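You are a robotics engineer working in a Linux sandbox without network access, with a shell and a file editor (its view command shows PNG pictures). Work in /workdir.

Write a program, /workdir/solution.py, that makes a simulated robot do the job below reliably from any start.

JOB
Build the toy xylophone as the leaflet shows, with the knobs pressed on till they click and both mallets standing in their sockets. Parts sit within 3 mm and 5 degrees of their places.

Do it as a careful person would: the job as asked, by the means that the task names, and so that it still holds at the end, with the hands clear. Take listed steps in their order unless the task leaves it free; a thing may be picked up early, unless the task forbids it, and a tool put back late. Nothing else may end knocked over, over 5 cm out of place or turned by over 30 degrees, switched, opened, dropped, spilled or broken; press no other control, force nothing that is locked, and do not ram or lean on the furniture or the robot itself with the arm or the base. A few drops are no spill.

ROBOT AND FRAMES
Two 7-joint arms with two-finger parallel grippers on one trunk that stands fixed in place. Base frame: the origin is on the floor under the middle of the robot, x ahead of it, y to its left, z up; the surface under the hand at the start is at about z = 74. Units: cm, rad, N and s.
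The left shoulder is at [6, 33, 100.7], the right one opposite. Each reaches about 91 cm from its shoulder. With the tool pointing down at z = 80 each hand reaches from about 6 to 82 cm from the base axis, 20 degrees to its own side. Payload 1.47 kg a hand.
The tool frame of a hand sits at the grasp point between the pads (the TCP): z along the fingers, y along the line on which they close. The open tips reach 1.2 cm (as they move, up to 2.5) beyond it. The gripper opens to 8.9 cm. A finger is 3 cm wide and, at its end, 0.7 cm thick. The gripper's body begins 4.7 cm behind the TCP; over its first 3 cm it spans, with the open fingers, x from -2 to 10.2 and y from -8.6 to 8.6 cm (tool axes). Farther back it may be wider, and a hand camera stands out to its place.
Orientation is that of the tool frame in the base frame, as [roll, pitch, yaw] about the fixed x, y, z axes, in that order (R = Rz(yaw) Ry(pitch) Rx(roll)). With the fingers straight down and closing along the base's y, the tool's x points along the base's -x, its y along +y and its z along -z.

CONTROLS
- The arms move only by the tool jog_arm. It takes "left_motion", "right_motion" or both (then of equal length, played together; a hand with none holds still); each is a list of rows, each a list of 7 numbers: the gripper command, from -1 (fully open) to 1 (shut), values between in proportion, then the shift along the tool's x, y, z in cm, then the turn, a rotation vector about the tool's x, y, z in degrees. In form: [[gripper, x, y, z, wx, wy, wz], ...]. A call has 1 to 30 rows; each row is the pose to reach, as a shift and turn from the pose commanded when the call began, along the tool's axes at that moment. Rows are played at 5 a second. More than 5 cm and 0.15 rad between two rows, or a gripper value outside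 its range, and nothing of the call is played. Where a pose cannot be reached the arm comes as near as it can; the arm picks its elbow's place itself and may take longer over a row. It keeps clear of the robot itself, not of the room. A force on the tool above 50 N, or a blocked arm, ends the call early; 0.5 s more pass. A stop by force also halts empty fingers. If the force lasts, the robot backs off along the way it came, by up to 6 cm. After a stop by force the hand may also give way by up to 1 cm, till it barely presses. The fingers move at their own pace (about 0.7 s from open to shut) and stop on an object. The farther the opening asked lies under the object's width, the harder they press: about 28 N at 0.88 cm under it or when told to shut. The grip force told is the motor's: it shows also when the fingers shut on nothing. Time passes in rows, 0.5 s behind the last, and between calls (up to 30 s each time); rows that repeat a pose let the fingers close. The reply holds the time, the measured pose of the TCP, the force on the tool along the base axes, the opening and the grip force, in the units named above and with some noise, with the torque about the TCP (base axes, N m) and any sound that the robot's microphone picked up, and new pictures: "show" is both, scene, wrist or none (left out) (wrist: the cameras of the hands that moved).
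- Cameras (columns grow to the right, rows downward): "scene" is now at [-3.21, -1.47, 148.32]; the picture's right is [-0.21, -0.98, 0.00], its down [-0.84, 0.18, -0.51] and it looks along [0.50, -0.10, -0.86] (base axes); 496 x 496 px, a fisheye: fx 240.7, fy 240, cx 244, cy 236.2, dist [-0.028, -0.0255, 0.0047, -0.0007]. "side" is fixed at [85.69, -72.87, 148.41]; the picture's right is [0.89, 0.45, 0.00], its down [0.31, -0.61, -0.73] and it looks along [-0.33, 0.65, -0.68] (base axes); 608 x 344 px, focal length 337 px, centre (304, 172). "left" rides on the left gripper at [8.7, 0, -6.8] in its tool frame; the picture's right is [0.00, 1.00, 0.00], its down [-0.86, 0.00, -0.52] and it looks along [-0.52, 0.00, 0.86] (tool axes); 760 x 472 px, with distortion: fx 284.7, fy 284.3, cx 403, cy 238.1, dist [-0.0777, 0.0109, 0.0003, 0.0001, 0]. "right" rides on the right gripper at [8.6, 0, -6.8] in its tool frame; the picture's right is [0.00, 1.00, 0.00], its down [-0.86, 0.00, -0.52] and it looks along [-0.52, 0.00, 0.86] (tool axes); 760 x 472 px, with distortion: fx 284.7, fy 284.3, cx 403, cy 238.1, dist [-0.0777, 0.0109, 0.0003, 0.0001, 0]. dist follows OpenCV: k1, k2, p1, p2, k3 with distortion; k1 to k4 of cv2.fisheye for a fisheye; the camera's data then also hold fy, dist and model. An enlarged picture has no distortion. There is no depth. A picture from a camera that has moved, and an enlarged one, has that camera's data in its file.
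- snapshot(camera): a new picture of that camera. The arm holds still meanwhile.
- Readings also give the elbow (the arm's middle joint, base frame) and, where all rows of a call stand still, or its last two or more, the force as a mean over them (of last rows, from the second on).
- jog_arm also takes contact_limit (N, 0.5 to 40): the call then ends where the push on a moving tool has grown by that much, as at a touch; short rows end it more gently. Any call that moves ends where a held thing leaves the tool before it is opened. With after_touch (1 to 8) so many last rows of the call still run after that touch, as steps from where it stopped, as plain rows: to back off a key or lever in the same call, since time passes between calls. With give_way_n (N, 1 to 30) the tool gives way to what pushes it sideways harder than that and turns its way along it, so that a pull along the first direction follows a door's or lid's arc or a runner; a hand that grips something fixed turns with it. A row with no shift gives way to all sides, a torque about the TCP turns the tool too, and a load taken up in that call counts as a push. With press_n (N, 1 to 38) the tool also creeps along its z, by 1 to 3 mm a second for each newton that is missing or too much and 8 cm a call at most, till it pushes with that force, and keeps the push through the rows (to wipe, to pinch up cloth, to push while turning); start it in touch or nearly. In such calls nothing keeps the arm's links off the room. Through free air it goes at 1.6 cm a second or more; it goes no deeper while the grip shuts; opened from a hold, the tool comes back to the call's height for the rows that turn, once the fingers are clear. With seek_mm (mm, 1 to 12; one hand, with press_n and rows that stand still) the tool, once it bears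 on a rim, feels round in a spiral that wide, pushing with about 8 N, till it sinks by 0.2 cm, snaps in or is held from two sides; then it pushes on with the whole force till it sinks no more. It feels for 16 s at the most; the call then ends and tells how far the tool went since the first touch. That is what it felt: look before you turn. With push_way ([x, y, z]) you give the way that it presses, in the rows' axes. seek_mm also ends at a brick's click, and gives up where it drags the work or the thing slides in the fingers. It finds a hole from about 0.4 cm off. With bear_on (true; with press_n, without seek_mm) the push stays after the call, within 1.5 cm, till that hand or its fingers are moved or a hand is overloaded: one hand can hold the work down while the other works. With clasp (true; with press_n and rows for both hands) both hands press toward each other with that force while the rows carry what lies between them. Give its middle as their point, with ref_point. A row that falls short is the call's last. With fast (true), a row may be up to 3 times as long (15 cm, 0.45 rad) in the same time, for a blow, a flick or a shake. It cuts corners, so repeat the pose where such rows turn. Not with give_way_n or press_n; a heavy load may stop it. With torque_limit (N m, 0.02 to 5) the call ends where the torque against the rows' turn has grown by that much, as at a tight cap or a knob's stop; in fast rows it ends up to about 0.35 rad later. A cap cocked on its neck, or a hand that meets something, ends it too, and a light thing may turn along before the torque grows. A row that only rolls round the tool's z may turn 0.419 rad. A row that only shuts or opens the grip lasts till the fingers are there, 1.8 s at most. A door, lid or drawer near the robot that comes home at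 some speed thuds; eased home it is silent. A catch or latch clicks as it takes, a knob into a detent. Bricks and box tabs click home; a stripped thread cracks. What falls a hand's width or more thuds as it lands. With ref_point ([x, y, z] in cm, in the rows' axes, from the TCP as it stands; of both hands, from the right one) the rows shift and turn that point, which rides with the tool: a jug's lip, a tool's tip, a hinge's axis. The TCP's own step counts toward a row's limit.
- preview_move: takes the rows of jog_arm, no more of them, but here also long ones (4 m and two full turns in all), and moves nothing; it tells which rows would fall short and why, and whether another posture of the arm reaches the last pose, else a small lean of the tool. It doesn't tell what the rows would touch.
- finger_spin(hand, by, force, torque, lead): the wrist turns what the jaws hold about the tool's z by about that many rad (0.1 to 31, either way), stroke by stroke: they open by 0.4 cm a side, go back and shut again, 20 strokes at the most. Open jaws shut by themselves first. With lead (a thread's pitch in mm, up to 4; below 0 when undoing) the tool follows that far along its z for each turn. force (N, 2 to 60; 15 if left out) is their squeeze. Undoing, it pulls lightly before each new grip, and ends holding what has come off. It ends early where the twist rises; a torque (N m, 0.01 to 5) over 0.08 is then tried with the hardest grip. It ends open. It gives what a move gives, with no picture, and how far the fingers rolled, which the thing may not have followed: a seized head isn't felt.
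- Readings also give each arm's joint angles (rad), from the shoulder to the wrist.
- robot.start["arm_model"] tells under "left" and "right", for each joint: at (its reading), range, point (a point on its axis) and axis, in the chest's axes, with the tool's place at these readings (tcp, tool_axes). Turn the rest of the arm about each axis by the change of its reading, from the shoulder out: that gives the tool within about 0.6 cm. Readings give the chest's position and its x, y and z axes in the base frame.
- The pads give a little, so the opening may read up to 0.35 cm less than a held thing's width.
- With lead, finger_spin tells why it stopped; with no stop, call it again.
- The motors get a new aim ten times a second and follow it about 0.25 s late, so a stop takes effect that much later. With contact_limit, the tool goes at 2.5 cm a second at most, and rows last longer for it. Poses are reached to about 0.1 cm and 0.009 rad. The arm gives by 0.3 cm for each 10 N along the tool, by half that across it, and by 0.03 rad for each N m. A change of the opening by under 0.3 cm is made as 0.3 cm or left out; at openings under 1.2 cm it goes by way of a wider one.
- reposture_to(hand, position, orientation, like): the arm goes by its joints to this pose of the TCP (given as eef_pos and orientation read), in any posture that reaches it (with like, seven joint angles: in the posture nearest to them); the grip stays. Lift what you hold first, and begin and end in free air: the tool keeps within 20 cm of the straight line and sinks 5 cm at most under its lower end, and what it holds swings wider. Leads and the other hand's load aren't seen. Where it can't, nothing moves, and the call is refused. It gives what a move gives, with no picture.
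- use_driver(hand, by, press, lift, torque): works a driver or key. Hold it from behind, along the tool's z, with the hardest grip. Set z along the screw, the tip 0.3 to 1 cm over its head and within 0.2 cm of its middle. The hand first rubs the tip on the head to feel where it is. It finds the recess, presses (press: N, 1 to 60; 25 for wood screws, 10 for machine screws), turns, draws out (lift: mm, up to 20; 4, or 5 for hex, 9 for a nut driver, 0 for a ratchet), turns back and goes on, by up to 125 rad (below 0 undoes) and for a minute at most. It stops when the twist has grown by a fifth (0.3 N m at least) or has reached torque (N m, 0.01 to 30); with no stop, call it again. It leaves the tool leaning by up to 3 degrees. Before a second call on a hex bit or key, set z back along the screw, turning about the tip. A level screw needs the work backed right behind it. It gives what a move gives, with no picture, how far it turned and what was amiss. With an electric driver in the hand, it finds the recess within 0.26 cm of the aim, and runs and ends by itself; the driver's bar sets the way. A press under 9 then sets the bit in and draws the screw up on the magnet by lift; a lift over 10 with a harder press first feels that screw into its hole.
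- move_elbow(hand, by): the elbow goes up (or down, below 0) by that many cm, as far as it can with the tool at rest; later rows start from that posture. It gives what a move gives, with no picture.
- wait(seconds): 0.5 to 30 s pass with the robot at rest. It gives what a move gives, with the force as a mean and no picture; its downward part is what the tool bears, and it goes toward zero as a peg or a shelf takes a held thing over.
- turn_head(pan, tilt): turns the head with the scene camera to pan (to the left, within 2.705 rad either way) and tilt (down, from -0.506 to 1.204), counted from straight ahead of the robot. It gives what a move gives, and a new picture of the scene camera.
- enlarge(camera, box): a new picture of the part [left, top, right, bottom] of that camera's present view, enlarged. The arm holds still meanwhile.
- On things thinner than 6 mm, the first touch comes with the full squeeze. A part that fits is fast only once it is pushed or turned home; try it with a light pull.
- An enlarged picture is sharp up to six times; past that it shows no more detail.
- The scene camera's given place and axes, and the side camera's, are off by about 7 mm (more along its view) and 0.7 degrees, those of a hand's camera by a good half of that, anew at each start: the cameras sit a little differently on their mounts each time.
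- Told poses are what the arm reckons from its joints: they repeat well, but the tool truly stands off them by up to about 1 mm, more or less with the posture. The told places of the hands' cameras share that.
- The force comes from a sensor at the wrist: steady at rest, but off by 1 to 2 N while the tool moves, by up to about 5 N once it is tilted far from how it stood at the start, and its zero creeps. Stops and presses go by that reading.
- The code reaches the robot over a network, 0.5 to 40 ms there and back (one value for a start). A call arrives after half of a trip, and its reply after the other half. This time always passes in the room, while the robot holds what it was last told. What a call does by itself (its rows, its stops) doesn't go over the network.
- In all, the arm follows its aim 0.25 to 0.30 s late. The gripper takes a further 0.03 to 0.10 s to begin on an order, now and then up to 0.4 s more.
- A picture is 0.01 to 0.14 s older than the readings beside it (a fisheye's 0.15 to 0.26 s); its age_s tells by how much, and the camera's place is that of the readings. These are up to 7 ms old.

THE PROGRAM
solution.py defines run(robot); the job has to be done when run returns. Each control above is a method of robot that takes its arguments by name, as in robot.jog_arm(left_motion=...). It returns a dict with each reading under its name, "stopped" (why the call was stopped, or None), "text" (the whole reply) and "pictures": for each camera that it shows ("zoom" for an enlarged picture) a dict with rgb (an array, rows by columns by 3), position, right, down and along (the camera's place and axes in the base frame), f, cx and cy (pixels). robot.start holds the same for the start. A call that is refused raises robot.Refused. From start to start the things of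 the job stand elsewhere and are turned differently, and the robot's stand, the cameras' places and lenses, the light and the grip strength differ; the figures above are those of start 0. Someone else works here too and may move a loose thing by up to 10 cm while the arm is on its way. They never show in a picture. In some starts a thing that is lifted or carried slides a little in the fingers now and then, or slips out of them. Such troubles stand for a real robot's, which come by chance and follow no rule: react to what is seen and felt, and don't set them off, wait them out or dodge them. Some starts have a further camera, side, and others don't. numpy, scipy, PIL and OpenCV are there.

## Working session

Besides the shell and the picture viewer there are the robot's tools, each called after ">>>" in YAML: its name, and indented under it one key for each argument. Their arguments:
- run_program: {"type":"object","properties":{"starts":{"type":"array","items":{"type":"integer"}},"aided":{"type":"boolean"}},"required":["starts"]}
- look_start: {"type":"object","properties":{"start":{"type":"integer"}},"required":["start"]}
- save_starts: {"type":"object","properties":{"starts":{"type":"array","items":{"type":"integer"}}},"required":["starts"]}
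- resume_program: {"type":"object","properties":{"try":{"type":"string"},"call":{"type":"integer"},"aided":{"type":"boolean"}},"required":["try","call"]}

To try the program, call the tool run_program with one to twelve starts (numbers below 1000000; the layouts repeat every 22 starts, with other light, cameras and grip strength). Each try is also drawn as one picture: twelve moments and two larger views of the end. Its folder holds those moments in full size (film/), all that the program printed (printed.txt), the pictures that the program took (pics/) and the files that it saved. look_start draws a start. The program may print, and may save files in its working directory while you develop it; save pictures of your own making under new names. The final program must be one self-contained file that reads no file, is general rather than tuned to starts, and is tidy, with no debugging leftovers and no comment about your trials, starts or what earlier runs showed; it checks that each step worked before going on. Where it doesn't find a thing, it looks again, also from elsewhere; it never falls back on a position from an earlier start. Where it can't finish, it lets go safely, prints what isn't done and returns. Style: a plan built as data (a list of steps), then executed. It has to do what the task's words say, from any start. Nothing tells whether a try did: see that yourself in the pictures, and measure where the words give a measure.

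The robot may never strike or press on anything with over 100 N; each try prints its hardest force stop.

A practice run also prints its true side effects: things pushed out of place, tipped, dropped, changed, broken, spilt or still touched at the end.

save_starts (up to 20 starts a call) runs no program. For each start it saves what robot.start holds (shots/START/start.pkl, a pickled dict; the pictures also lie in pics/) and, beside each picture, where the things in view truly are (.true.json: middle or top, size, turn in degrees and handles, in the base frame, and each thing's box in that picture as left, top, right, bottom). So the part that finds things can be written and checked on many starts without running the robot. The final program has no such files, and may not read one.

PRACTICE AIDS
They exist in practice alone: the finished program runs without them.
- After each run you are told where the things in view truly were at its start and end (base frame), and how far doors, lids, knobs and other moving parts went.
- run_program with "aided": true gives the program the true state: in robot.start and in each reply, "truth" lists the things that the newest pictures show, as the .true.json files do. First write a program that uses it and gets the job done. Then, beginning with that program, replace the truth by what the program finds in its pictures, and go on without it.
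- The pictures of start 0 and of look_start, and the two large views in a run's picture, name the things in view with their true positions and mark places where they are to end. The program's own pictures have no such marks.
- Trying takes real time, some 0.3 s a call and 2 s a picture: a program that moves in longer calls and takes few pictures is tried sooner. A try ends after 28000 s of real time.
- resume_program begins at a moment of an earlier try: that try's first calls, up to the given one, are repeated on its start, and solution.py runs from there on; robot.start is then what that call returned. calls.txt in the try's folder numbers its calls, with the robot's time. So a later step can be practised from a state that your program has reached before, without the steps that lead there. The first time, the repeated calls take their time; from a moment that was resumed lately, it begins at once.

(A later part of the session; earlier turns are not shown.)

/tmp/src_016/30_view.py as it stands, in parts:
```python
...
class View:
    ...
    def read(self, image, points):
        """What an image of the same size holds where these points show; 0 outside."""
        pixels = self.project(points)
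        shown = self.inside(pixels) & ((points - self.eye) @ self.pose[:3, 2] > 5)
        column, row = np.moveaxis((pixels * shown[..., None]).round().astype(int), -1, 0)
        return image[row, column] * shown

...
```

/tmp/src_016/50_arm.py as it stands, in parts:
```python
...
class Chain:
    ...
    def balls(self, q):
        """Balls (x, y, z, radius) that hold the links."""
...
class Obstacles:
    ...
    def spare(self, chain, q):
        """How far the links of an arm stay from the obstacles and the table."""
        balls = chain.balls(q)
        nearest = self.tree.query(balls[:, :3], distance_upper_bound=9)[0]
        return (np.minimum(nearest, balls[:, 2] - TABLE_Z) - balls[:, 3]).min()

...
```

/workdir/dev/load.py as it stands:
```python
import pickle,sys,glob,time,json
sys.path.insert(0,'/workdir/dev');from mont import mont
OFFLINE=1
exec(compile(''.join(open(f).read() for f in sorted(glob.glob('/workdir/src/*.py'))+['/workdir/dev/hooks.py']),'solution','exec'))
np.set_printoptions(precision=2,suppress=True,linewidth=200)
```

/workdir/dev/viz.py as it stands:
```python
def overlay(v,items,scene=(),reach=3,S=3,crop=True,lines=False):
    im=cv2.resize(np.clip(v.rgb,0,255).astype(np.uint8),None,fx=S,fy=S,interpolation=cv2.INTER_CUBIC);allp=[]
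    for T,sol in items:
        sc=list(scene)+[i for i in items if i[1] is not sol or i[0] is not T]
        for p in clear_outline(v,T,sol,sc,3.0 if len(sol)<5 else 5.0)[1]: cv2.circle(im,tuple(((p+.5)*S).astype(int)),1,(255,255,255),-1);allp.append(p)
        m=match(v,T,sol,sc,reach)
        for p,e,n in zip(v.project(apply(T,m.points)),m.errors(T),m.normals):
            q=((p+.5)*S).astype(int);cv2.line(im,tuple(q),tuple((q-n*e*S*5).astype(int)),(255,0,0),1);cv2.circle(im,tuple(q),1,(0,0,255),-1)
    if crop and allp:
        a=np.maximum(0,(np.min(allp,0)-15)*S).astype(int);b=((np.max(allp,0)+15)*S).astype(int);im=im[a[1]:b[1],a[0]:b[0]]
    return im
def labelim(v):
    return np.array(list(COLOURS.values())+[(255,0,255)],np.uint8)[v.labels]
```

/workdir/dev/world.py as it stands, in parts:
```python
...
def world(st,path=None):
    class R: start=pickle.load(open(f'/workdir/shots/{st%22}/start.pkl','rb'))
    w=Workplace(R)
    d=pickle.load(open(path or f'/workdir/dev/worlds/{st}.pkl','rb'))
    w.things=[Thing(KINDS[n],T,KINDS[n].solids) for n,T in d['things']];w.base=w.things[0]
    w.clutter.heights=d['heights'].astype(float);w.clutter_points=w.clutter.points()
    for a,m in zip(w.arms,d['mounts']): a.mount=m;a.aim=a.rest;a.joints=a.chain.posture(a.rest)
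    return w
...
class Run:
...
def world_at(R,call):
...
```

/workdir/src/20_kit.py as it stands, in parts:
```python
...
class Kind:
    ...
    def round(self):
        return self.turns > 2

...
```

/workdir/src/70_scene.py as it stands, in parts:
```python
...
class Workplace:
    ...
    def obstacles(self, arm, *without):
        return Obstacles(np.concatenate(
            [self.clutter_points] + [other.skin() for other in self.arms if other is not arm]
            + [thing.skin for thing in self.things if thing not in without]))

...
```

```bash
cd /workdir; grep -B9 -A3 -m1 "stopped: None" runs/019_start61/log.txt | cut -c1-420; echo; grep -B6 -A8 -m1 "was blocked" runs/019_start75/log.txt | cut -c1-260; echo; grep -B4 -A2 -m1 "stopped: None" runs/019_start66/log.txt | cut -c1-420
```

```text
[855|c400|s117] stock [] base 0.92 [('keeper strip', array([36.6, -0.6]))]
[855|c400|s117]  leads 0.80@[36. -1. 75.] 0.74@[36. -0. 75.] 0.60@[53. -1. 79.] 0.50@[36. -0. 75.] 0.42@[53. -1. 79.] 0.07@[47. -2. 79.] 0.02@[ 61. -51.  84.] -0.03@[ 61. -64.  75.]
[895|c407|s120]   joints off [ 0.19 -0.9   1.01  2.98  0.54  0.51  0.64] [ 0.26 -0.83  0.9   2.99  0.34  0.47  0.78]
[900|c410|s121]   base 0.8 [ 0.17  0.22 -0.04]
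[900|c410|s121]  study [36.42 -0.51 74.7 ] merit 0.91 [36.56 -0.43 74.7 ] tilt 89.99 yaw -89.15 tidy False 
[900|c410|s121] MOVE keeper strip l c3 p0 o-5 r90 36,-0 LAY >30,-24
[915|c413|s122]  at pick 0.98 [ 0.21  0.   -0.    0.01  0.    0.  ] [0.01 0.11] wide 0.98
[920|c416|s122]  gap 1.0 [-0.1 -0.3  0.1]
[924|c418|s122]   ! left  ['left hand out of reach, approached as far as the arm can: row 9 (row 9: the arm would meet the other arm; short by 2.0 cm and 0.052 rad)'] [ 0.4 -0.6 -0.7]
[924|c418|s122] TROUBLE the left arm was stopped: None
[979|c446|s132] stock [] base 0.92 []
[979|c446|s132]  leads 0.78@[37. -0. 75.] 0.76@[37. -1. 75.] 0.72@[53. -1. 79.] 0.50@[53. -1. 79.] 0.11@[19. 51. 77.] 0.06@[46. -2. 79.] 0.02@[ 62. -51.  80.] 0.02@[ 61. -49.  83.]
[1023|c455|s136]   base 0.8 [ 0.14  0.06 -0.  ]

[238|c119|s37]  held 0.83 [-0.05 -0.03 -0.05  0.01  0.34  0.  ] true 
[238|c119|s37] DROP yellow bar 8 14 [46.42 13.46 86.72]
[244|c123|s37] TROUBLE dropped on purpose
[289|c146|s47] stock [] base 0.96 [('yellow bar', array([43.5, 16. ]))]
[289|c146|s47]  leads 0.81@[44. 16. 75.] 0.81@[44. 16. 75.] 0.00@[46. 35. 75.] 0.00@[47.  3. 77.] -0.17@[ 63. -59.  75.] -1.36@[83. 10. 78.] -7.08@[83. -6. 77.]
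[289|c146|s47]   care 0.2
[304|c147|s47]   ! left stopped in row 1 (left hand): the arm was blocked (forearm on something outside); the commanded pose is now the measured one ['the left forearm leant on something, up to 36 N', 'stops so far: 1'] [ 0.2 -0.1 -0.2]
[304|c147|s47] TROUBLE the left arm was stopped: stopped in row 1 (left hand): the arm was blocked (forearm on something outside); the commanded pose is now the measured one
[306|c148|s47]   ! left  ['stops so far: 1'] [ 0.2 -0.2 -0.1]
[306|c149|s47]   ! left  ['stops so far: 1'] [ 0.2 -0.1 -0.1]
[309|c150|s48]   ! left  ['stops so far: 1'] [ 0.2  0.  -0.1]
[310|c151|s48]   ! left  ['stops so far: 1'] [ 0.2  0.1 -0.1]
[312|c152|s49]   ! left  ['stops so far: 1'] [0.4 0.1 0.1]
[313|c153|s49]   ! left  ['stops so far: 1'] [0.5 0.1 0.1]
[317|c154|s50]   ! left  ['stops so far: 1'] [ 0.4 -0.1 -0.4]

[1675|c787|s247] TROUBLE no knob was found within reach
[1722|c809|s257] stock ['knob'] base 0.9 []
[1722|c809|s257]  leads 0.32@[23.  0. 82.] 0.04@[35. -6. 81.] 0.03@[ 63. -56.  81.] -0.00@[ 53. -57.  80.]
[1733|c810|s257]   ! left  ["left hand out of reach, approached as far as the arm can: row 15 (row 15: the arm would meet the robot's body; short by 3.2 cm and 0.035 rad)"] [ 0.6  0.6 -0.4]
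[1733|c810|s257] TROUBLE the left arm was stopped: None
[1780|c834|s267] stock ['knob'] base 0.92 []
[1780|c834|s267]  leads 0.45@[35. -8. 77.] 0.21@[ 64. -59.  77.] 0.00@[34. -5. 80.] 0.00@[22.  1. 82.]
```

```bash
cd /workdir && grep -A14 -m1 "MOVE keeper strip l c3 p0 o-5" runs/019_start61/log.txt | tail -7 | cut -c1-330; grep -B8 -m1 "was blocked" runs/019_start61/log.txt | cut -c1-250;  cat > /tmp/a.py <<'E'
exec(open('/workdir/dev/world.py').read())
for n,k0,k1,call in (('019_start75',42,49,146),('019_start61',130,142,446)):
    R=Run(n);w=world_at(R,call);a=w.arms[0];ob=w.obstacles(a)
    p=w.clutter_points;print(n,'wall y at x=10,20,30,40,60',[p[(abs(p[:,0]-x)<1)&(p[:,1]>40)&(p[:,2]>110)][:,1].min(initial=99) for x in (10,20,30,40,60)])
    for k in range(k0,min(k1,len(R.shots))):
        h=R.shots[k]
        if h['side']=='left': b=a.chain.balls(h['q']);print(k,h['call'],h['aim'][:3,3],h['q'],'spare',round(ob.spare(a.chain,h['q']),1),'maxy',b[(b[:,1]+b[:,3]).argmax()])
E
python3 /tmp/a.py
```

```text
[1023|c455|s136]  study [36.69 -0.45 75.22] merit 0.92 [36.65 -0.38 74.71] tilt 90.0 yaw -88.94 tidy False 
[1023|c455|s136] MOVE keeper strip r c3 p-0 o5 r-90 36,-0 LAY >40,30
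[1037|c458|s137]  at pick 0.98 [ 0.06  0.02  0.   -0.   -0.   -0.03] [0.01 0.11] wide 0.98
[1042|c461|s137]  gap 1.0 [ 0.1  1.2 -0.1]
[1101|c490|s147] stock [] base 0.91 []
[1101|c490|s147]  leads 0.98@[40. 30. 75.] 0.98@[40. 30. 75.] 0.53@[78. -7. 76.] 0.49@[78. -5. 77.] 0.40@[53. -1. 79.] 0.10@[19. 48. 78.] 0.10@[46. -2. 79.] 0.02@[ 62. -51.  81.]
[1101|c490|s147]   care 0.2
[1023|c455|s136]  study [36.69 -0.45 75.22] merit 0.92 [36.65 -0.38 74.71] tilt 90.0 yaw -88.94 tidy False 
[1023|c455|s136] MOVE keeper strip r c3 p-0 o5 r-90 36,-0 LAY >40,30
[1037|c458|s137]  at pick 0.98 [ 0.06  0.02  0.   -0.   -0.   -0.03] [0.01 0.11] wide 0.98
[1042|c461|s137]  gap 1.0 [ 0.1  1.2 -0.1]
[1101|c490|s147] stock [] base 0.91 []
[1101|c490|s147]  leads 0.98@[40. 30. 75.] 0.98@[40. 30. 75.] 0.53@[78. -7. 76.] 0.49@[78. -5. 77.] 0.40@[53. -1. 79.] 0.10@[19. 48. 78.] 0.10@[46. -2. 79.] 0.02@[ 62. -51.  81.]
[1101|c490|s147]   care 0.2
[1134|c494|s149]   care 0.2
[1139|c495|s149]   ! left stopped in row 1 (left hand): the arm was blocked (forearm on something outside); the commanded pose is now the measured one ['the left forearm leant on something, up to 96 N', 'hardest press of base, trunk or arm so far: 92
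019_start75 wall y at x=10,20,30,40,60 [np.float64(56.0), np.float64(56.0), np.float64(56.0), np.float64(56.0), np.float64(57.0)]
42 133 [ 49.04   5.   101.77] [ 0.61 -0.15  0.06  2.23 -0.52  0.69  1.01] spare 29.4 maxy [ 11.02  38.23 130.52   5.8 ]
48 149 [ 41.  33. 110.] [ 0.   -0.43  0.    2.07  0.    1.5   0.  ] spare 28.7 maxy [ -1.35  40.5  129.54   5.8 ]
019_start61 wall y at x=10,20,30,40,60 [np.float64(55.5), np.float64(55.5), np.float64(55.5), np.float64(55.5), np.float64(55.5)]
138 469 [ 41.  33. 110.] [ 0.   -0.43  0.    2.07  0.    1.49  0.  ] spare 28.7 maxy [ -1.4   40.51 129.54   5.8 ]
139 471 [ 40.04  28.   101.77] [ 0.05 -0.9   0.14  2.8   0.03  0.71  0.15] spare 26.2 maxy [-12.69  40.61 123.85   5.8 ]
140 473 [ 59.04  28.   101.77] [-0.06 -0.15  0.16  2.27 -0.07  0.47  0.16] spare 29.4 maxy [  7.53  39.66 130.63   5.8 ]
141 475 [ 55.04  -0.   101.77] [ 0.15  0.12  0.56  1.93 -0.6   0.76  1.06] spare 29.4 maxy [ 18.24  34.79 128.79   5.8 ]
```

```bash
cd /workdir; wc -l src/*.py; ls runs | tail -30
```

```text
  121 src/00_head.py
   84 src/10_solid.py
  235 src/20_kit.py
  131 src/30_view.py
  174 src/35_match.py
  208 src/40_find.py
  281 src/50_arm.py
  235 src/70_scene.py
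  256 src/75_plan.py
  220 src/80_skill.py
   64 src/90_run.py
 2009 total
016_start30
016_start31
016_start32
016_start33
016_start34
016_start35
016_start37
016_start40
016_start42
017_start33
018_start36
018_start39
018_start41
018_start43
018_start44
018_start45
018_start46
018_start47
018_start51
018_start55
018_start57
018_start60
019_start61
019_start63
019_start66
019_start69
019_start72
019_start75
019_start77
019_start79
```

```bash
cd /workdir; cat src/50_arm.py
```

```text
# ---------------------------------------------------------------- the arms

STRETCH = 64.9          # from the shoulder to the wrist, at the most
WRIST_BACK, WRIST_SIDE = 24.7, 7.6
GIVE = 0.075            # cm for each N on the tool
HARDEST = 47.0          # N


class Chain:
    """The kinematics and the bulk of one arm."""

    def __init__(self, model, chest):
        self.at, self.limits = np.array(model["at"]), np.array(model["range"])
        self.points = apply(chest, model["point"])
        self.axes = unit(np.array(model["axis"])) @ chest[:3, :3].T
        home = pose(model["tcp"])
        home[:3, :3] = Rotation.from_matrix(np.array(model["tool_axes"]).T).as_matrix()
        self.home, self.shoulder = chest @ home, self.points[0]
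        self.outward = np.sign(self.shoulder[1])

    def forward(self, q):
        """A point on each joint's axis, those axes, and the pose of the tool."""
        T, points, axes = np.eye(4), np.empty((7, 3)), np.empty((7, 3))
        for k, (point, axis) in enumerate(zip(self.points, self.axes)):
            points[k], axes[k] = T[:3, :3] @ point + T[:3, 3], T[:3, :3] @ axis
            turn = pose(turn=axis * (q[k] - self.at[k]))
            turn[:3, 3] = point - turn[:3, :3] @ point
            T = T @ turn
        return points, axes, T @ self.home

    def follow(self, q, goal, margin=0.1):
        """The joints after the least motion to a pose.

        None if it is out of reach, near a joint's end, or near where the shoulder flips over."""
        for _ in range(12):
            points, axes, T = self.forward(q)
            error = np.r_[(goal[:3, 3] - T[:3, 3]) / 100,
                          cv2.Rodrigues(goal[:3, :3] @ T[:3, :3].T)[0].ravel()]
            if norm(error[:3]) < 5e-4 and norm(error[3:]) < 3e-3:
                free = (q > self.limits[:, 0] + margin) & (q < self.limits[:, 1] - margin)
                return q if free.all() and np.hypot(q[1], np.cos(q[2])) > 6 * margin else None
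            J = np.r_[np.cross(axes, T[:3, 3] - points).T / 100, axes.T]
            step = J.T @ np.linalg.solve(J @ J.T + 2e-5 * np.eye(6), error)
            q = q + step / max(1, norm(step) / 0.4)
        return None

    def balls(self, q):
        """Balls (x, y, z, radius) that hold the links."""
        points, axes, T = self.forward(q)
        shoulder, upper, elbow, wrist = points[[1, 2, 3, 5]]
        back = axes[4] * (axes[4] @ (elbow - wrist))
        flange = T[:3, 3] - WRIST_BACK * T[:3, 2]
        knuckle, joint = self.outward * axes[3], self.outward * axes[5]
        balls = [(*(shoulder + s * (upper - shoulder)), 6.0) for s in (0.3, 0.6, 0.9)]
        balls += [(*elbow, 5.8), (*(elbow + 7.5 * knuckle), 5.8), (*wrist, 5.0),
                  (*((flange + wrist) / 2), 4.8), (*(flange - T[:3, 2]), 5.0),
                  (*(flange + 3 * T[:3, 2]), 4.6)]
        balls += [(*(wrist + s * back + out * knuckle), 5.2)
                  for s, out in ((0.88, 8), (0.78, 7), (0.72, 2), (0.6, 0), (0.5, 0))]
        balls += [(*(wrist + s * back + out * joint), 4.4)
                  for s, out in ((0.4, 0.5), (0.3, 2.5), (0.2, 5.5), (0.1, 7), (0, 7))]
        return np.array(balls)

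    def stretch(self, T):
        """The least distance from shoulder to wrist, and the last joint's angle, at a pose."""
        x, y, z = (T[:3, 3] - self.shoulder) @ T[:3, :3]
        return np.hypot(z - WRIST_BACK, np.hypot(x, y) - WRIST_SIDE), np.arctan2(y, x)

    def outward_of(self, T):
        """The level way from the shoulder to the flange."""
        return (T[:3, 3] - WRIST_BACK * T[:3, 2] - self.shoulder) * (1, 1, 0)

    def strain(self, T):
        """How awkward a pose is; infinite where it is out of reach."""
        stretch, roll = self.stretch(T)
        if stretch > STRETCH - 0.4 or abs(roll) > 160 * DEG:
            return np.inf
        return (0.1 * max(stretch - 60, 0) ** 2 + max(abs(roll) / DEG - 80, 0) / 40
                + 0.15 * max(30 - norm(self.outward_of(T)), 0))

    def drawn_in(self, T):
        """The pose, moved toward the shoulder as far as it is out of reach."""
        for _ in range(3):
            excess = max(self.stretch(T)[0] - STRETCH + 0.6, 0)
            T = shifted(T, -excess * unit(self.outward_of(T)))
        return T

    def line(self, A, B):
        """Rows from one pose to another, turning the way round that the wrist allows."""
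        ends = []
        for T in (A, B):
            yaw, pitch, roll = tool_angles(T)
            bearing = np.arctan2(*self.outward_of(T)[1::-1])
            ends.append(np.r_[T[:3, 3], bearing + wrap(yaw - bearing), pitch, roll])
        way = ends[1] - ends[0]
        rows = int(max(norm(way[:3]) / 4, np.abs(way[3:]).sum() / 0.14)) + 1
        return [tool(v[:3], *v[3:]) for v in np.linspace(*ends, rows + 1)[1:]]

    def posture(self, T, swivel=0.0):
        """Joint angles for a pose, with the elbow up, or swung inward by the swivel."""
        q = np.array([-swivel, -0.2, swivel, 2.0, 0, 1.2, 0])
        for row in self.line(self.forward(q)[2], T):
            q = q if q is None else self.follow(q, row)
        return q


class Obstacles:
    """Points that an arm has to keep clear of."""
    AMPLE = 1.5
    MARGINS = {"hand": 0.4}

    def __init__(self, points):
        self.points, self.tree = points, cKDTree(points, balanced_tree=False)

    def room(self, T, solids):
        """How far solids at the pose T stay from the obstacles, at most AMPLE."""
        centres, least = apply(T, [solid.centre for solid in solids]), self.AMPLE
        nearest = self.tree.query(centres, distance_upper_bound=20)[0]
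        for solid, centre, distance in zip(solids, centres, nearest):
            margin = self.MARGINS.get(solid.material, 0)
            reach = solid.radius + margin + max(least, 0)
            if centre[2] - reach < TABLE_Z > apply(T, solid.points)[:, 2].min() - 2 * margin:
                return -1.0
            if distance < reach:
                near = self.points[self.tree.query_ball_point(centre, reach)]
                least = min(least, solid.distance(apply(inv(T), near)).min() - margin)
        return least

    def spare(self, chain, q):
        """How far the links of an arm stay from the obstacles and the table."""
        balls = chain.balls(q)
        nearest = self.tree.query(balls[:, :3], distance_upper_bound=9)[0]
        return (np.minimum(nearest, balls[:, 2] - TABLE_Z) - balls[:, 3]).min()

    def drive(self, chain, q, poses, solids, room, care=1.0):
        """The joints after going through the poses; None if it falls short or comes too near."""
        if q is None or any(self.room(blend(A, B, s), solids) < room
                            for A, B in zip(poses, poses[1:]) for s in (1, 2 / 3, 1 / 3)):
            return None
        least = 0.8 * care if care > 0.5 else min(0.2, self.spare(chain, q) - 0.2)
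        for T in poses[1:]:
            q = chain.follow(q, T, 0.1 * care)
            if q is None or self.spare(chain, q) < least:
                return None
        return q

    def route(self, chain, q, A, B, solids, care=1.0):
        """Rows that lead clear from A to B, and the joints at their end, or None for both.

        With less care, the margins to the obstacles and to the joints' ends are narrower."""
        room = min(self.room(A, solids), self.room(B, solids)) - 0.1
        room = np.clip(room, 0.3 * care - 0.25, 0.6 * care + 0.3)
        top = max(A[2, 3], B[2, 3])
        ways = [[raised(A, up * (A[2, 3] < 100)), raised(B, up * (B[2, 3] < 100))] for up in (3, 9)]
        for z in (top + up for up in (0, 6, 12, 20) if top + up < 116):
            a, b = raised(A, z - A[2, 3]), raised(B, z - B[2, 3])
            middle = chain.line(a, b)
            middle = middle[len(middle) // 2]
            ways += [[a, b], [a, shifted(middle, (44 - middle[0, 3], -0.3 * middle[1, 3], 0)), b]]
        for way in [[]] * bool(apart(A, B)[0] < 4) + ways:
            stops = [A, *map(chain.drawn_in, way), B]
            poses = [A] + [row for a, b in zip(stops, stops[1:]) for row in chain.line(a, b) + [b]]
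            end = self.drive(chain, q, poses, solids, room, care)
            if end is not None:
                return poses[1:], end
        return None, None

    def reach(self, chain, q, A, B, solids):
        return None if q is None else self.route(chain, q, A, B, solids)[1]

    def swing(self, chain, q, end, solids):
        """Postures that lead clear to the last one, if need be by way of an upright upper arm."""
        least = min(self.spare(chain, q), 0.5) - 0.2
        for way in ([end], [np.r_[q[0], 0, q[2], end[3:]], end]):
            if all(self.spare(chain, p) > least and self.room(chain.forward(p)[2], solids) > 0.5
                   for a, b in zip([q] + way, way) for p in np.linspace(a, b, 30)[1:]):
                return way
        return []


class Arm:
    """One arm with its hand and camera. `aim` is the pose last commanded."""

    def __init__(self, robot, side):
        self.robot, self.side = robot, side
        chest = pose(robot.start["chest position"])
        chest[:3, :3] = Rotation.from_matrix(np.array(robot.start["chest axes"]).T).as_matrix()
        self.chain = Chain(robot.start["arm_model"][side], chest)
        self.rest = tool((41, 33, 110) if side == "left" else (38, -42, 110), 0)
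        self.mount, self.gain, self.clicks = np.eye(4), None, 0
        self.read(robot.start)
        self.aim, self.opening = self.measured, OPEN

    def read(self, reply):
        self.measured = pose(reply[f"{self.side}_eef_pos"])
        angles = reply[f"{self.side}_orientation"]
        self.measured[:3, :3] = Rotation.from_euler("xyz", angles).as_matrix()
        self.joints = np.array(reply[f"{self.side}_joint angles"])
        self.gap = float(np.clip(reply[f"{self.side}_finger_gap"], 0, OPEN))
        self.force = np.array(reply[f"{self.side}_contact_force"])
        self.reply = reply
        self.clicks += any(line.startswith("heard") and ("snap" in line or "click" in line)
                           for line in reply["text"].splitlines())
        note(self, reply)  #dbg

    def play(self, poses, **options):
        """Goes through the poses; tells whether it got to the last one without a stop."""
        for k in range(0, len(poses), 30):
            rows = [[1 - 2 * self.opening / OPEN, *step[:3], *step[3:] / DEG]
                    for step in (twist(inv(self.aim) @ T) for T in poses[k:k + 30])]
            self.read(self.robot.jog_arm(**{f"{self.side}_motion": rows}, **options))
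            self.aim = poses[k + len(rows) - 1]
            if self.reply["stopped"] or "out of reach" in self.reply["text"]:
                self.aim = self.measured
                return False
        return True

    def glide(self, goal, step=1.0, **options):
        """Goes straight to a near pose in short rows."""
        distance, angle = apart(self.aim, goal)
        rows = int(max(distance / step, angle / 0.06)) + 1
        return self.play([blend(self.aim, goal, (k + 1) / rows) for k in range(rows)], **options)

    def feel(self, goal, limit, step):
        """Goes straight to a pose, but stops at a touch; tells how far it fell short."""
        start = self.aim
        if self.glide(goal, step, contact_limit=limit):
            return 0.0
        way = goal[:3, 3] - start[:3, 3]
        share = np.clip((self.measured[:3, 3] - start[:3, 3]) @ way / (way @ way), 0, 1)
        if "row's line" in (self.reply["stopped"] or ""):
            self.aim = blend(start, goal, share)
        return (1 - share) * norm(way)

    def press(self, unloaded):
        """Pushes down ever harder till it hears a click, and lets up; tells whether it heard one.

        A loaded arm tends away from its shoulder, so the aim yields to keep the push straight."""
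        start, clicks = self.aim, self.clicks
        way = -UP - 0.4 * unit(self.chain.outward_of(start))
        for _ in range(16):
            push = self.force - unloaded
            log(" press", push, self.measured[:3, 3])  #dbg
            if self.clicks > clicks or norm(self.force) > HARDEST:
                break
            more = np.clip(HARDEST + 1 - norm(self.force), 2, 6)
            step = GIVE * (more * way + 0.6 * push * (1, 1, 0))
            if not self.play([shifted(self.aim, step)] * 2):
                break
        self.glide(start, 0.7)
        return self.clicks > clicks

    def grip(self, opening):
        self.opening = opening
        self.play([self.aim] * 2)

    def take_posture(self, joints):
        T = self.chain.forward(joints)[2]
        angles = Rotation.from_matrix(T[:3, :3]).as_euler("xyz")
        try:
            self.read(self.robot.reposture_to(hand=self.side, position=list(T[:3, 3]),
                                              orientation=list(angles), like=list(joints)))
        except self.robot.Refused as refusal:
            raise NoWay(f"the {self.side} arm cannot change its posture: {refusal}") from None
        self.aim = self.measured if self.reply["stopped"] else T

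    def look(self):
        self.play([self.aim] * 2, show="wrist")
        view = View(self.reply["pictures"][self.side], self.gain, self.mount, self.gap)
        self.gain = view.gain
        keep(self, self.reply["pictures"][self.side])  #dbg
        return view

    def skin(self):
        """Points round the whole arm, at a safe distance."""
        hand = [(*apply(self.aim, at), 6.0) for at in ((0, 0, -2), (0, 0, -11), (7, 0, -9))]
        balls = np.r_[self.chain.balls(self.joints), hand]
        ways = unit(grid(*[np.linspace(-1, 1, 6)] * 3))
        return (balls[:, None, :3] + (balls[:, None, 3:] + 2.5) * ways).reshape(-1, 3)
```

```bash
cd /workdir; cat src/70_scene.py
```

```text
# ---------------------------------------------------------------- the workplace

SURVEY_PLACES = ((58, 33), (77, 33), (73, 5), (53, 5))
SURVEY_SHIFTS = ((0, 0), (-6, 7), (-14, -5), (2, -7))
STUDY_SHIFTS = ((-12, 0), (-3, 11), (2, 0), (-3, -11))
WORK_AREA = np.arange(22, 101, 0.6), np.arange(-62, 66, 0.6)


class Workplace:
    """The two arms, and what is known of the table."""

    def __init__(self, robot):
        self.arms = [Arm(robot, side) for side in ("left", "right")]
        self.things, self.base, self.seated = [], None, []
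        self.clutter, self.clutter_points = Clutter(), np.zeros((0, 3))
        self.foreign = self.clutter

    def scene(self, *without):
        return [(thing.pose, thing.solids) for thing in self.things if thing not in without]

    def obstacles(self, arm, *without):
        return Obstacles(np.concatenate(
            [self.clutter_points] + [other.skin() for other in self.arms if other is not arm]
            + [thing.skin for thing in self.things if thing not in without]))

    def travel(self, arm, goal, held=None, load=()):
        """Takes a hand through free air; `load` is the bulk of what it holds."""
        solids = hand_solids(max(arm.gap, arm.opening)) + CAMERA_BODY + list(load)
        obstacles = self.obstacles(arm, held)
        for care in (1, 0.6, 0.2):
            rows, end = obstacles.route(arm.chain, arm.joints, arm.aim, goal, solids, care)
            if rows:
                if care < 1: log("  care", care)  #dbg
                if not arm.play(rows):
                    raise Trouble(f"the {arm.side} arm was stopped: {arm.reply['stopped']}")
                if np.abs(end - arm.joints).max() > 0.12: log("  joints off", end, arm.joints)  #dbg
                return
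        raise NoWay(f"the {arm.side} arm finds no clear way")

    def park(self, arm, swivel=0.0):
        """Takes an arm to its place of rest, by its joints if the hand finds no way."""
        joints, solids = arm.chain.posture(arm.rest, swivel), hand_solids(arm.gap) + CAMERA_BODY
        if apart(arm.aim, arm.rest)[0] > 1:
            with contextlib.suppress(NoWay):
                self.travel(arm, arm.rest)
        while np.abs(joints - arm.joints).max() > 0.05:
            way = self.obstacles(arm).swing(arm.chain, arm.joints, joints, solids)
            if len(way) != 1 or arm.aim[2, 3] < 109: log("  swing", arm.side, len(way), arm.joints, arm.aim[:3, 3])  #dbg
            if way or arm.aim[2, 3] > arm.rest[2, 3] - 1:
                for posture in way or [joints]:
                    arm.take_posture(posture)
                return
            self.travel(arm, arm.chain.drawn_in(shifted(arm.aim, (-1, 0, 3))))

    def look_down(self, arm, x, y, heights=(112,)):
        """A picture straight down, with the fingers shut out of the way; none if out of reach."""
        T = tool((0, 0, 0), 0, 31 * DEG)
        arm.opening = 0.0
        for z in heights:
            with contextlib.suppress(NoWay):
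                self.travel(arm, arm.chain.drawn_in(shifted(T, (x, y, z) - (T @ CAMERA)[:3, 3])))
                return [arm.look()]
        return []

    def calibrate(self, arm, views):
        """Finds how the camera sits on the hand, from three pictures of the base."""
        found = detect(views, BASE, BASE.solids)
        if not found:
            return False
        centre, close = found[0].place, []
        bearing = np.arctan2(*(centre - arm.chain.shoulder)[1::-1])
        arm.opening = OPEN
        for yaw in bearing + arm.chain.outward * np.array([105, 0, -105]) * DEG:
            aside = 3 * np.array([np.cos(yaw), np.sin(yaw)])
            self.travel(arm, arm.chain.drawn_in(tool((*centre[:2] + aside, TABLE_Z + 20), yaw)))
            close.append(arm.look())
        base = resting(found[0].pose, BASE.solids, (3, 3, 0.01, 0.001, 0.001, 0.3))
        mount = Estimate(np.eye(4), [0.5] * 3 + [0.005] * 3)
        fit(close, [base], [], (20, 12, 6, 3, 2), mount)
        log("mount", arm.side, twist(mount.pose) * [1, 1, 1, 57.3, 57.3, 57.3], base.pose[:3, 3], yaw_of(base.pose) / DEG, base.share)  #dbg
        views += close
        if base.share > 0.8:
            arm.mount = mount.pose
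        for view in views:
            view.pose = view.told @ arm.mount
        return base.share > 0.8

    def map(self, views):
        self.clutter = Clutter()
        for view in views:
            self.clutter.carve(view)
        for thing in self.things:
            self.clutter.erase(thing)
        self.clutter_points = self.clutter.points()

    def look_round(self, arm, attempt):
        """Pictures of an arm's side of the table, from other places at each attempt."""
        dx, dy = SURVEY_SHIFTS[attempt % len(SURVEY_SHIFTS)]
        return [view for x, y in SURVEY_PLACES
                for view in self.look_down(arm, x + dx, arm.chain.outward * (y + dy))]

    def take_stock(self, views):
        """Finds the base and all that stands upright on the table."""
        known, self.things = self.things, []
        for kind in (BASE, LEAFLET, HOLDER, *PARTS):
            if not self.missing(kind):
                continue
            solids = self.base.solids if kind is BASE and self.base else list(kind.solids)
            self.things += detect(
                views, kind, solids, self.things,
                [thing.pose for thing in known if thing.kind is kind and thing.tidy],
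                [(self.base.pose @ seat, kind.solids) for seated, seat in self.seated
                 if seated is kind])[:self.missing(kind)]
            if not self.things:
                self.things = known
                raise Trouble("the base was not found")
            self.base = self.things[0]
        log("stock", [k.name for k in (BASE, LEAFLET, HOLDER, *PARTS) if self.missing(k)], "base", self.base.share, [(t.kind.name, t.place[:2].round(1)) for t in self.things if known and not any(o.kind is t.kind and norm(o.place - t.place) < 1 for o in known)])  #dbg

    def get_ready(self):
        """Calibrates both cameras and takes stock."""
        views = []
        for arm in self.arms:
            arm.take_posture(arm.chain.posture(arm.rest))
        for arm in self.arms:
            own = [arm.look()]
            for attempt in range(len(SURVEY_SHIFTS)):
                self.clutter_points = np.zeros((0, 3))
                own += self.look_round(arm, attempt)
                self.map(views + own)
                if self.calibrate(arm, own):
                    break
            else:
                raise Trouble("the base was not found")
            self.park(arm)
            views += own
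        self.take_stock(views)
        self.map(views)
        self.foreign = self.clutter

    def sight_base(self, views, *parts, without=()):
        """Fits the base anew, and with it the estimates of some parts; gives its seen pose."""
        base = self.base
        seen = resting(base.pose, base.solids, (1, 1, 0.1, 0.003, 0.003, 0.05))
        fit(views, [*parts, seen], self.scene(base, *without), WIDE_SEARCH)
        log("  base", seen.share, seen.change[:3])  #dbg
        if seen.share < BASE.proof:
            raise Trouble("the base is not where it was")
        base.pose = upright(*seen.pose[:2, 3], TABLE_Z, yaw_of(seen.pose))
        return seen.pose

    def find(self, views, kind, poses):
        """Locates a part; where other things stood from the first, it takes more to believe it."""
        merit, T = locate(views, kind, self.scene(), poses)
        return merit - 0.2 * self.foreign.covers(apply(T, kind.bulk.centre)), T

    def study(self, kind, guess, survey):
        """Looks at a part from all round, to locate it better."""
        place = apply(guess, kind.bulk.centre)
        arm = self.arms[int(place[1] < 0)]
        heights = np.array([98, 104]) + 0.55 * kind.bounds[1, 2]
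        close = [view for dx, dy in STUDY_SHIFTS
                 for view in self.look_down(arm, place[0] + dx, place[1] + dy, heights)]
        self.park(arm)
        if close and self.base.solids[0].distance(apply(inv(self.base.pose), place)) < 8:
            with contextlib.suppress(Trouble):
                self.sight_base(close)
        views = nearest(close + survey, place)
        around = [at + np.arange(-3, 3, 0.3) for at in place[:2]]
        place = (suspects(views, kind, self.scene(), *around) + [place])[0]
        return self.find(views, kind, [guess, *attitudes(views, kind, place)])

    def search(self, step, survey, guesses):
        """Looks for the missing parts of a step on the table and on the xylophone."""
        kind, studied = step.kind, []
        fitted = [Thing(kind, self.base.pose @ seat, []) for seated, seat in self.seated
                  if seated is kind]
        starts = [(apply(T, kind.bulk.centre), [T]) for T in guesses + self.free_seats(step)]
        starts += [(place, attitudes(nearest(survey, place), kind, place))
                   for place in suspects(survey, kind, self.scene(), *WORK_AREA)]
        leads = [self.find(nearest(survey, place), kind, poses) for place, poses in starts if poses]
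        leads.sort(key=lambda lead: -lead[0])
        log(" leads", *[f"{m:.2f}@{apply(T, kind.bulk.centre).round(0)}" for m, T in leads[:8]])  #dbg
        for merit, T in leads:
            if not self.missing(kind) or merit < 0.3 or len(studied) > kind.count:
                break
            rough = Thing(kind, T, kind.solids)
            if not rough.among(studied + self.things + fitted):
                studied.append(rough)
                merit, T = self.study(kind, T, survey)
                thing = Thing(kind, T, kind.solids)
                log(" study", rough.place, "merit", merit, thing.place, "tilt", np.arccos(min(1, T[2, 2])) / DEG, "yaw", yaw_of(T) / DEG, "tidy", thing.tidy, true_of(kind, thing.place))  #dbg
                if merit > kind.proof and not thing.among(self.things + fitted):
                    self.things.append(thing)

    def look_again(self, step, attempt, doubted=None):
        """Looks the table over anew; of this step's parts it trusts only those that lie as before.

        Other things that it misses are still kept clear of."""
        survey = []
        for arm in self.arms:
            self.park(arm)
        for arm in self.arms:
            survey += [arm.look(), *self.look_round(arm, attempt)]
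            self.park(arm)
        known = list(self.things)
        trusted = [thing for thing in known if thing.tidy and thing is not doubted]
        self.take_stock(survey)
        unsure = [thing for thing in self.things if thing.kind is step.kind and not thing.among(trusted)]
        self.things = [thing for thing in self.things if thing not in unsure]
        for thing in [thing for thing in known if not thing.among(self.things + unsure)]:
            if self.missing(thing.kind):
                (unsure if thing.kind is step.kind else self.things).append(thing)
        self.map(survey)
        if self.missing(step.kind):
            self.search(step, survey, [thing.pose for thing in unsure])
            self.map(survey)

    def missing(self, kind):
        """How many things of a kind are neither fitted nor found."""
        return (kind.count - sum(thing.kind is kind for thing in self.things)
                - sum(seated is kind for seated, _ in self.seated))

    def free_seats(self, step):
        """The poses of the seats of a step that are still empty."""
        return [self.base.pose @ seat for seat in step.seats if not any(
            kind is step.kind and norm((seat - taken)[:3, 3]) < 1 for kind, taken in self.seated)]

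    def book(self, thing, seat):
        """From now on a part belongs to the base, though it sits there with some play."""
        self.things.remove(thing)
        self.seated.append((thing.kind, seat))
        self.base.solids += [solid.moved(seat, trust=0.35) for solid in thing.solids]
```

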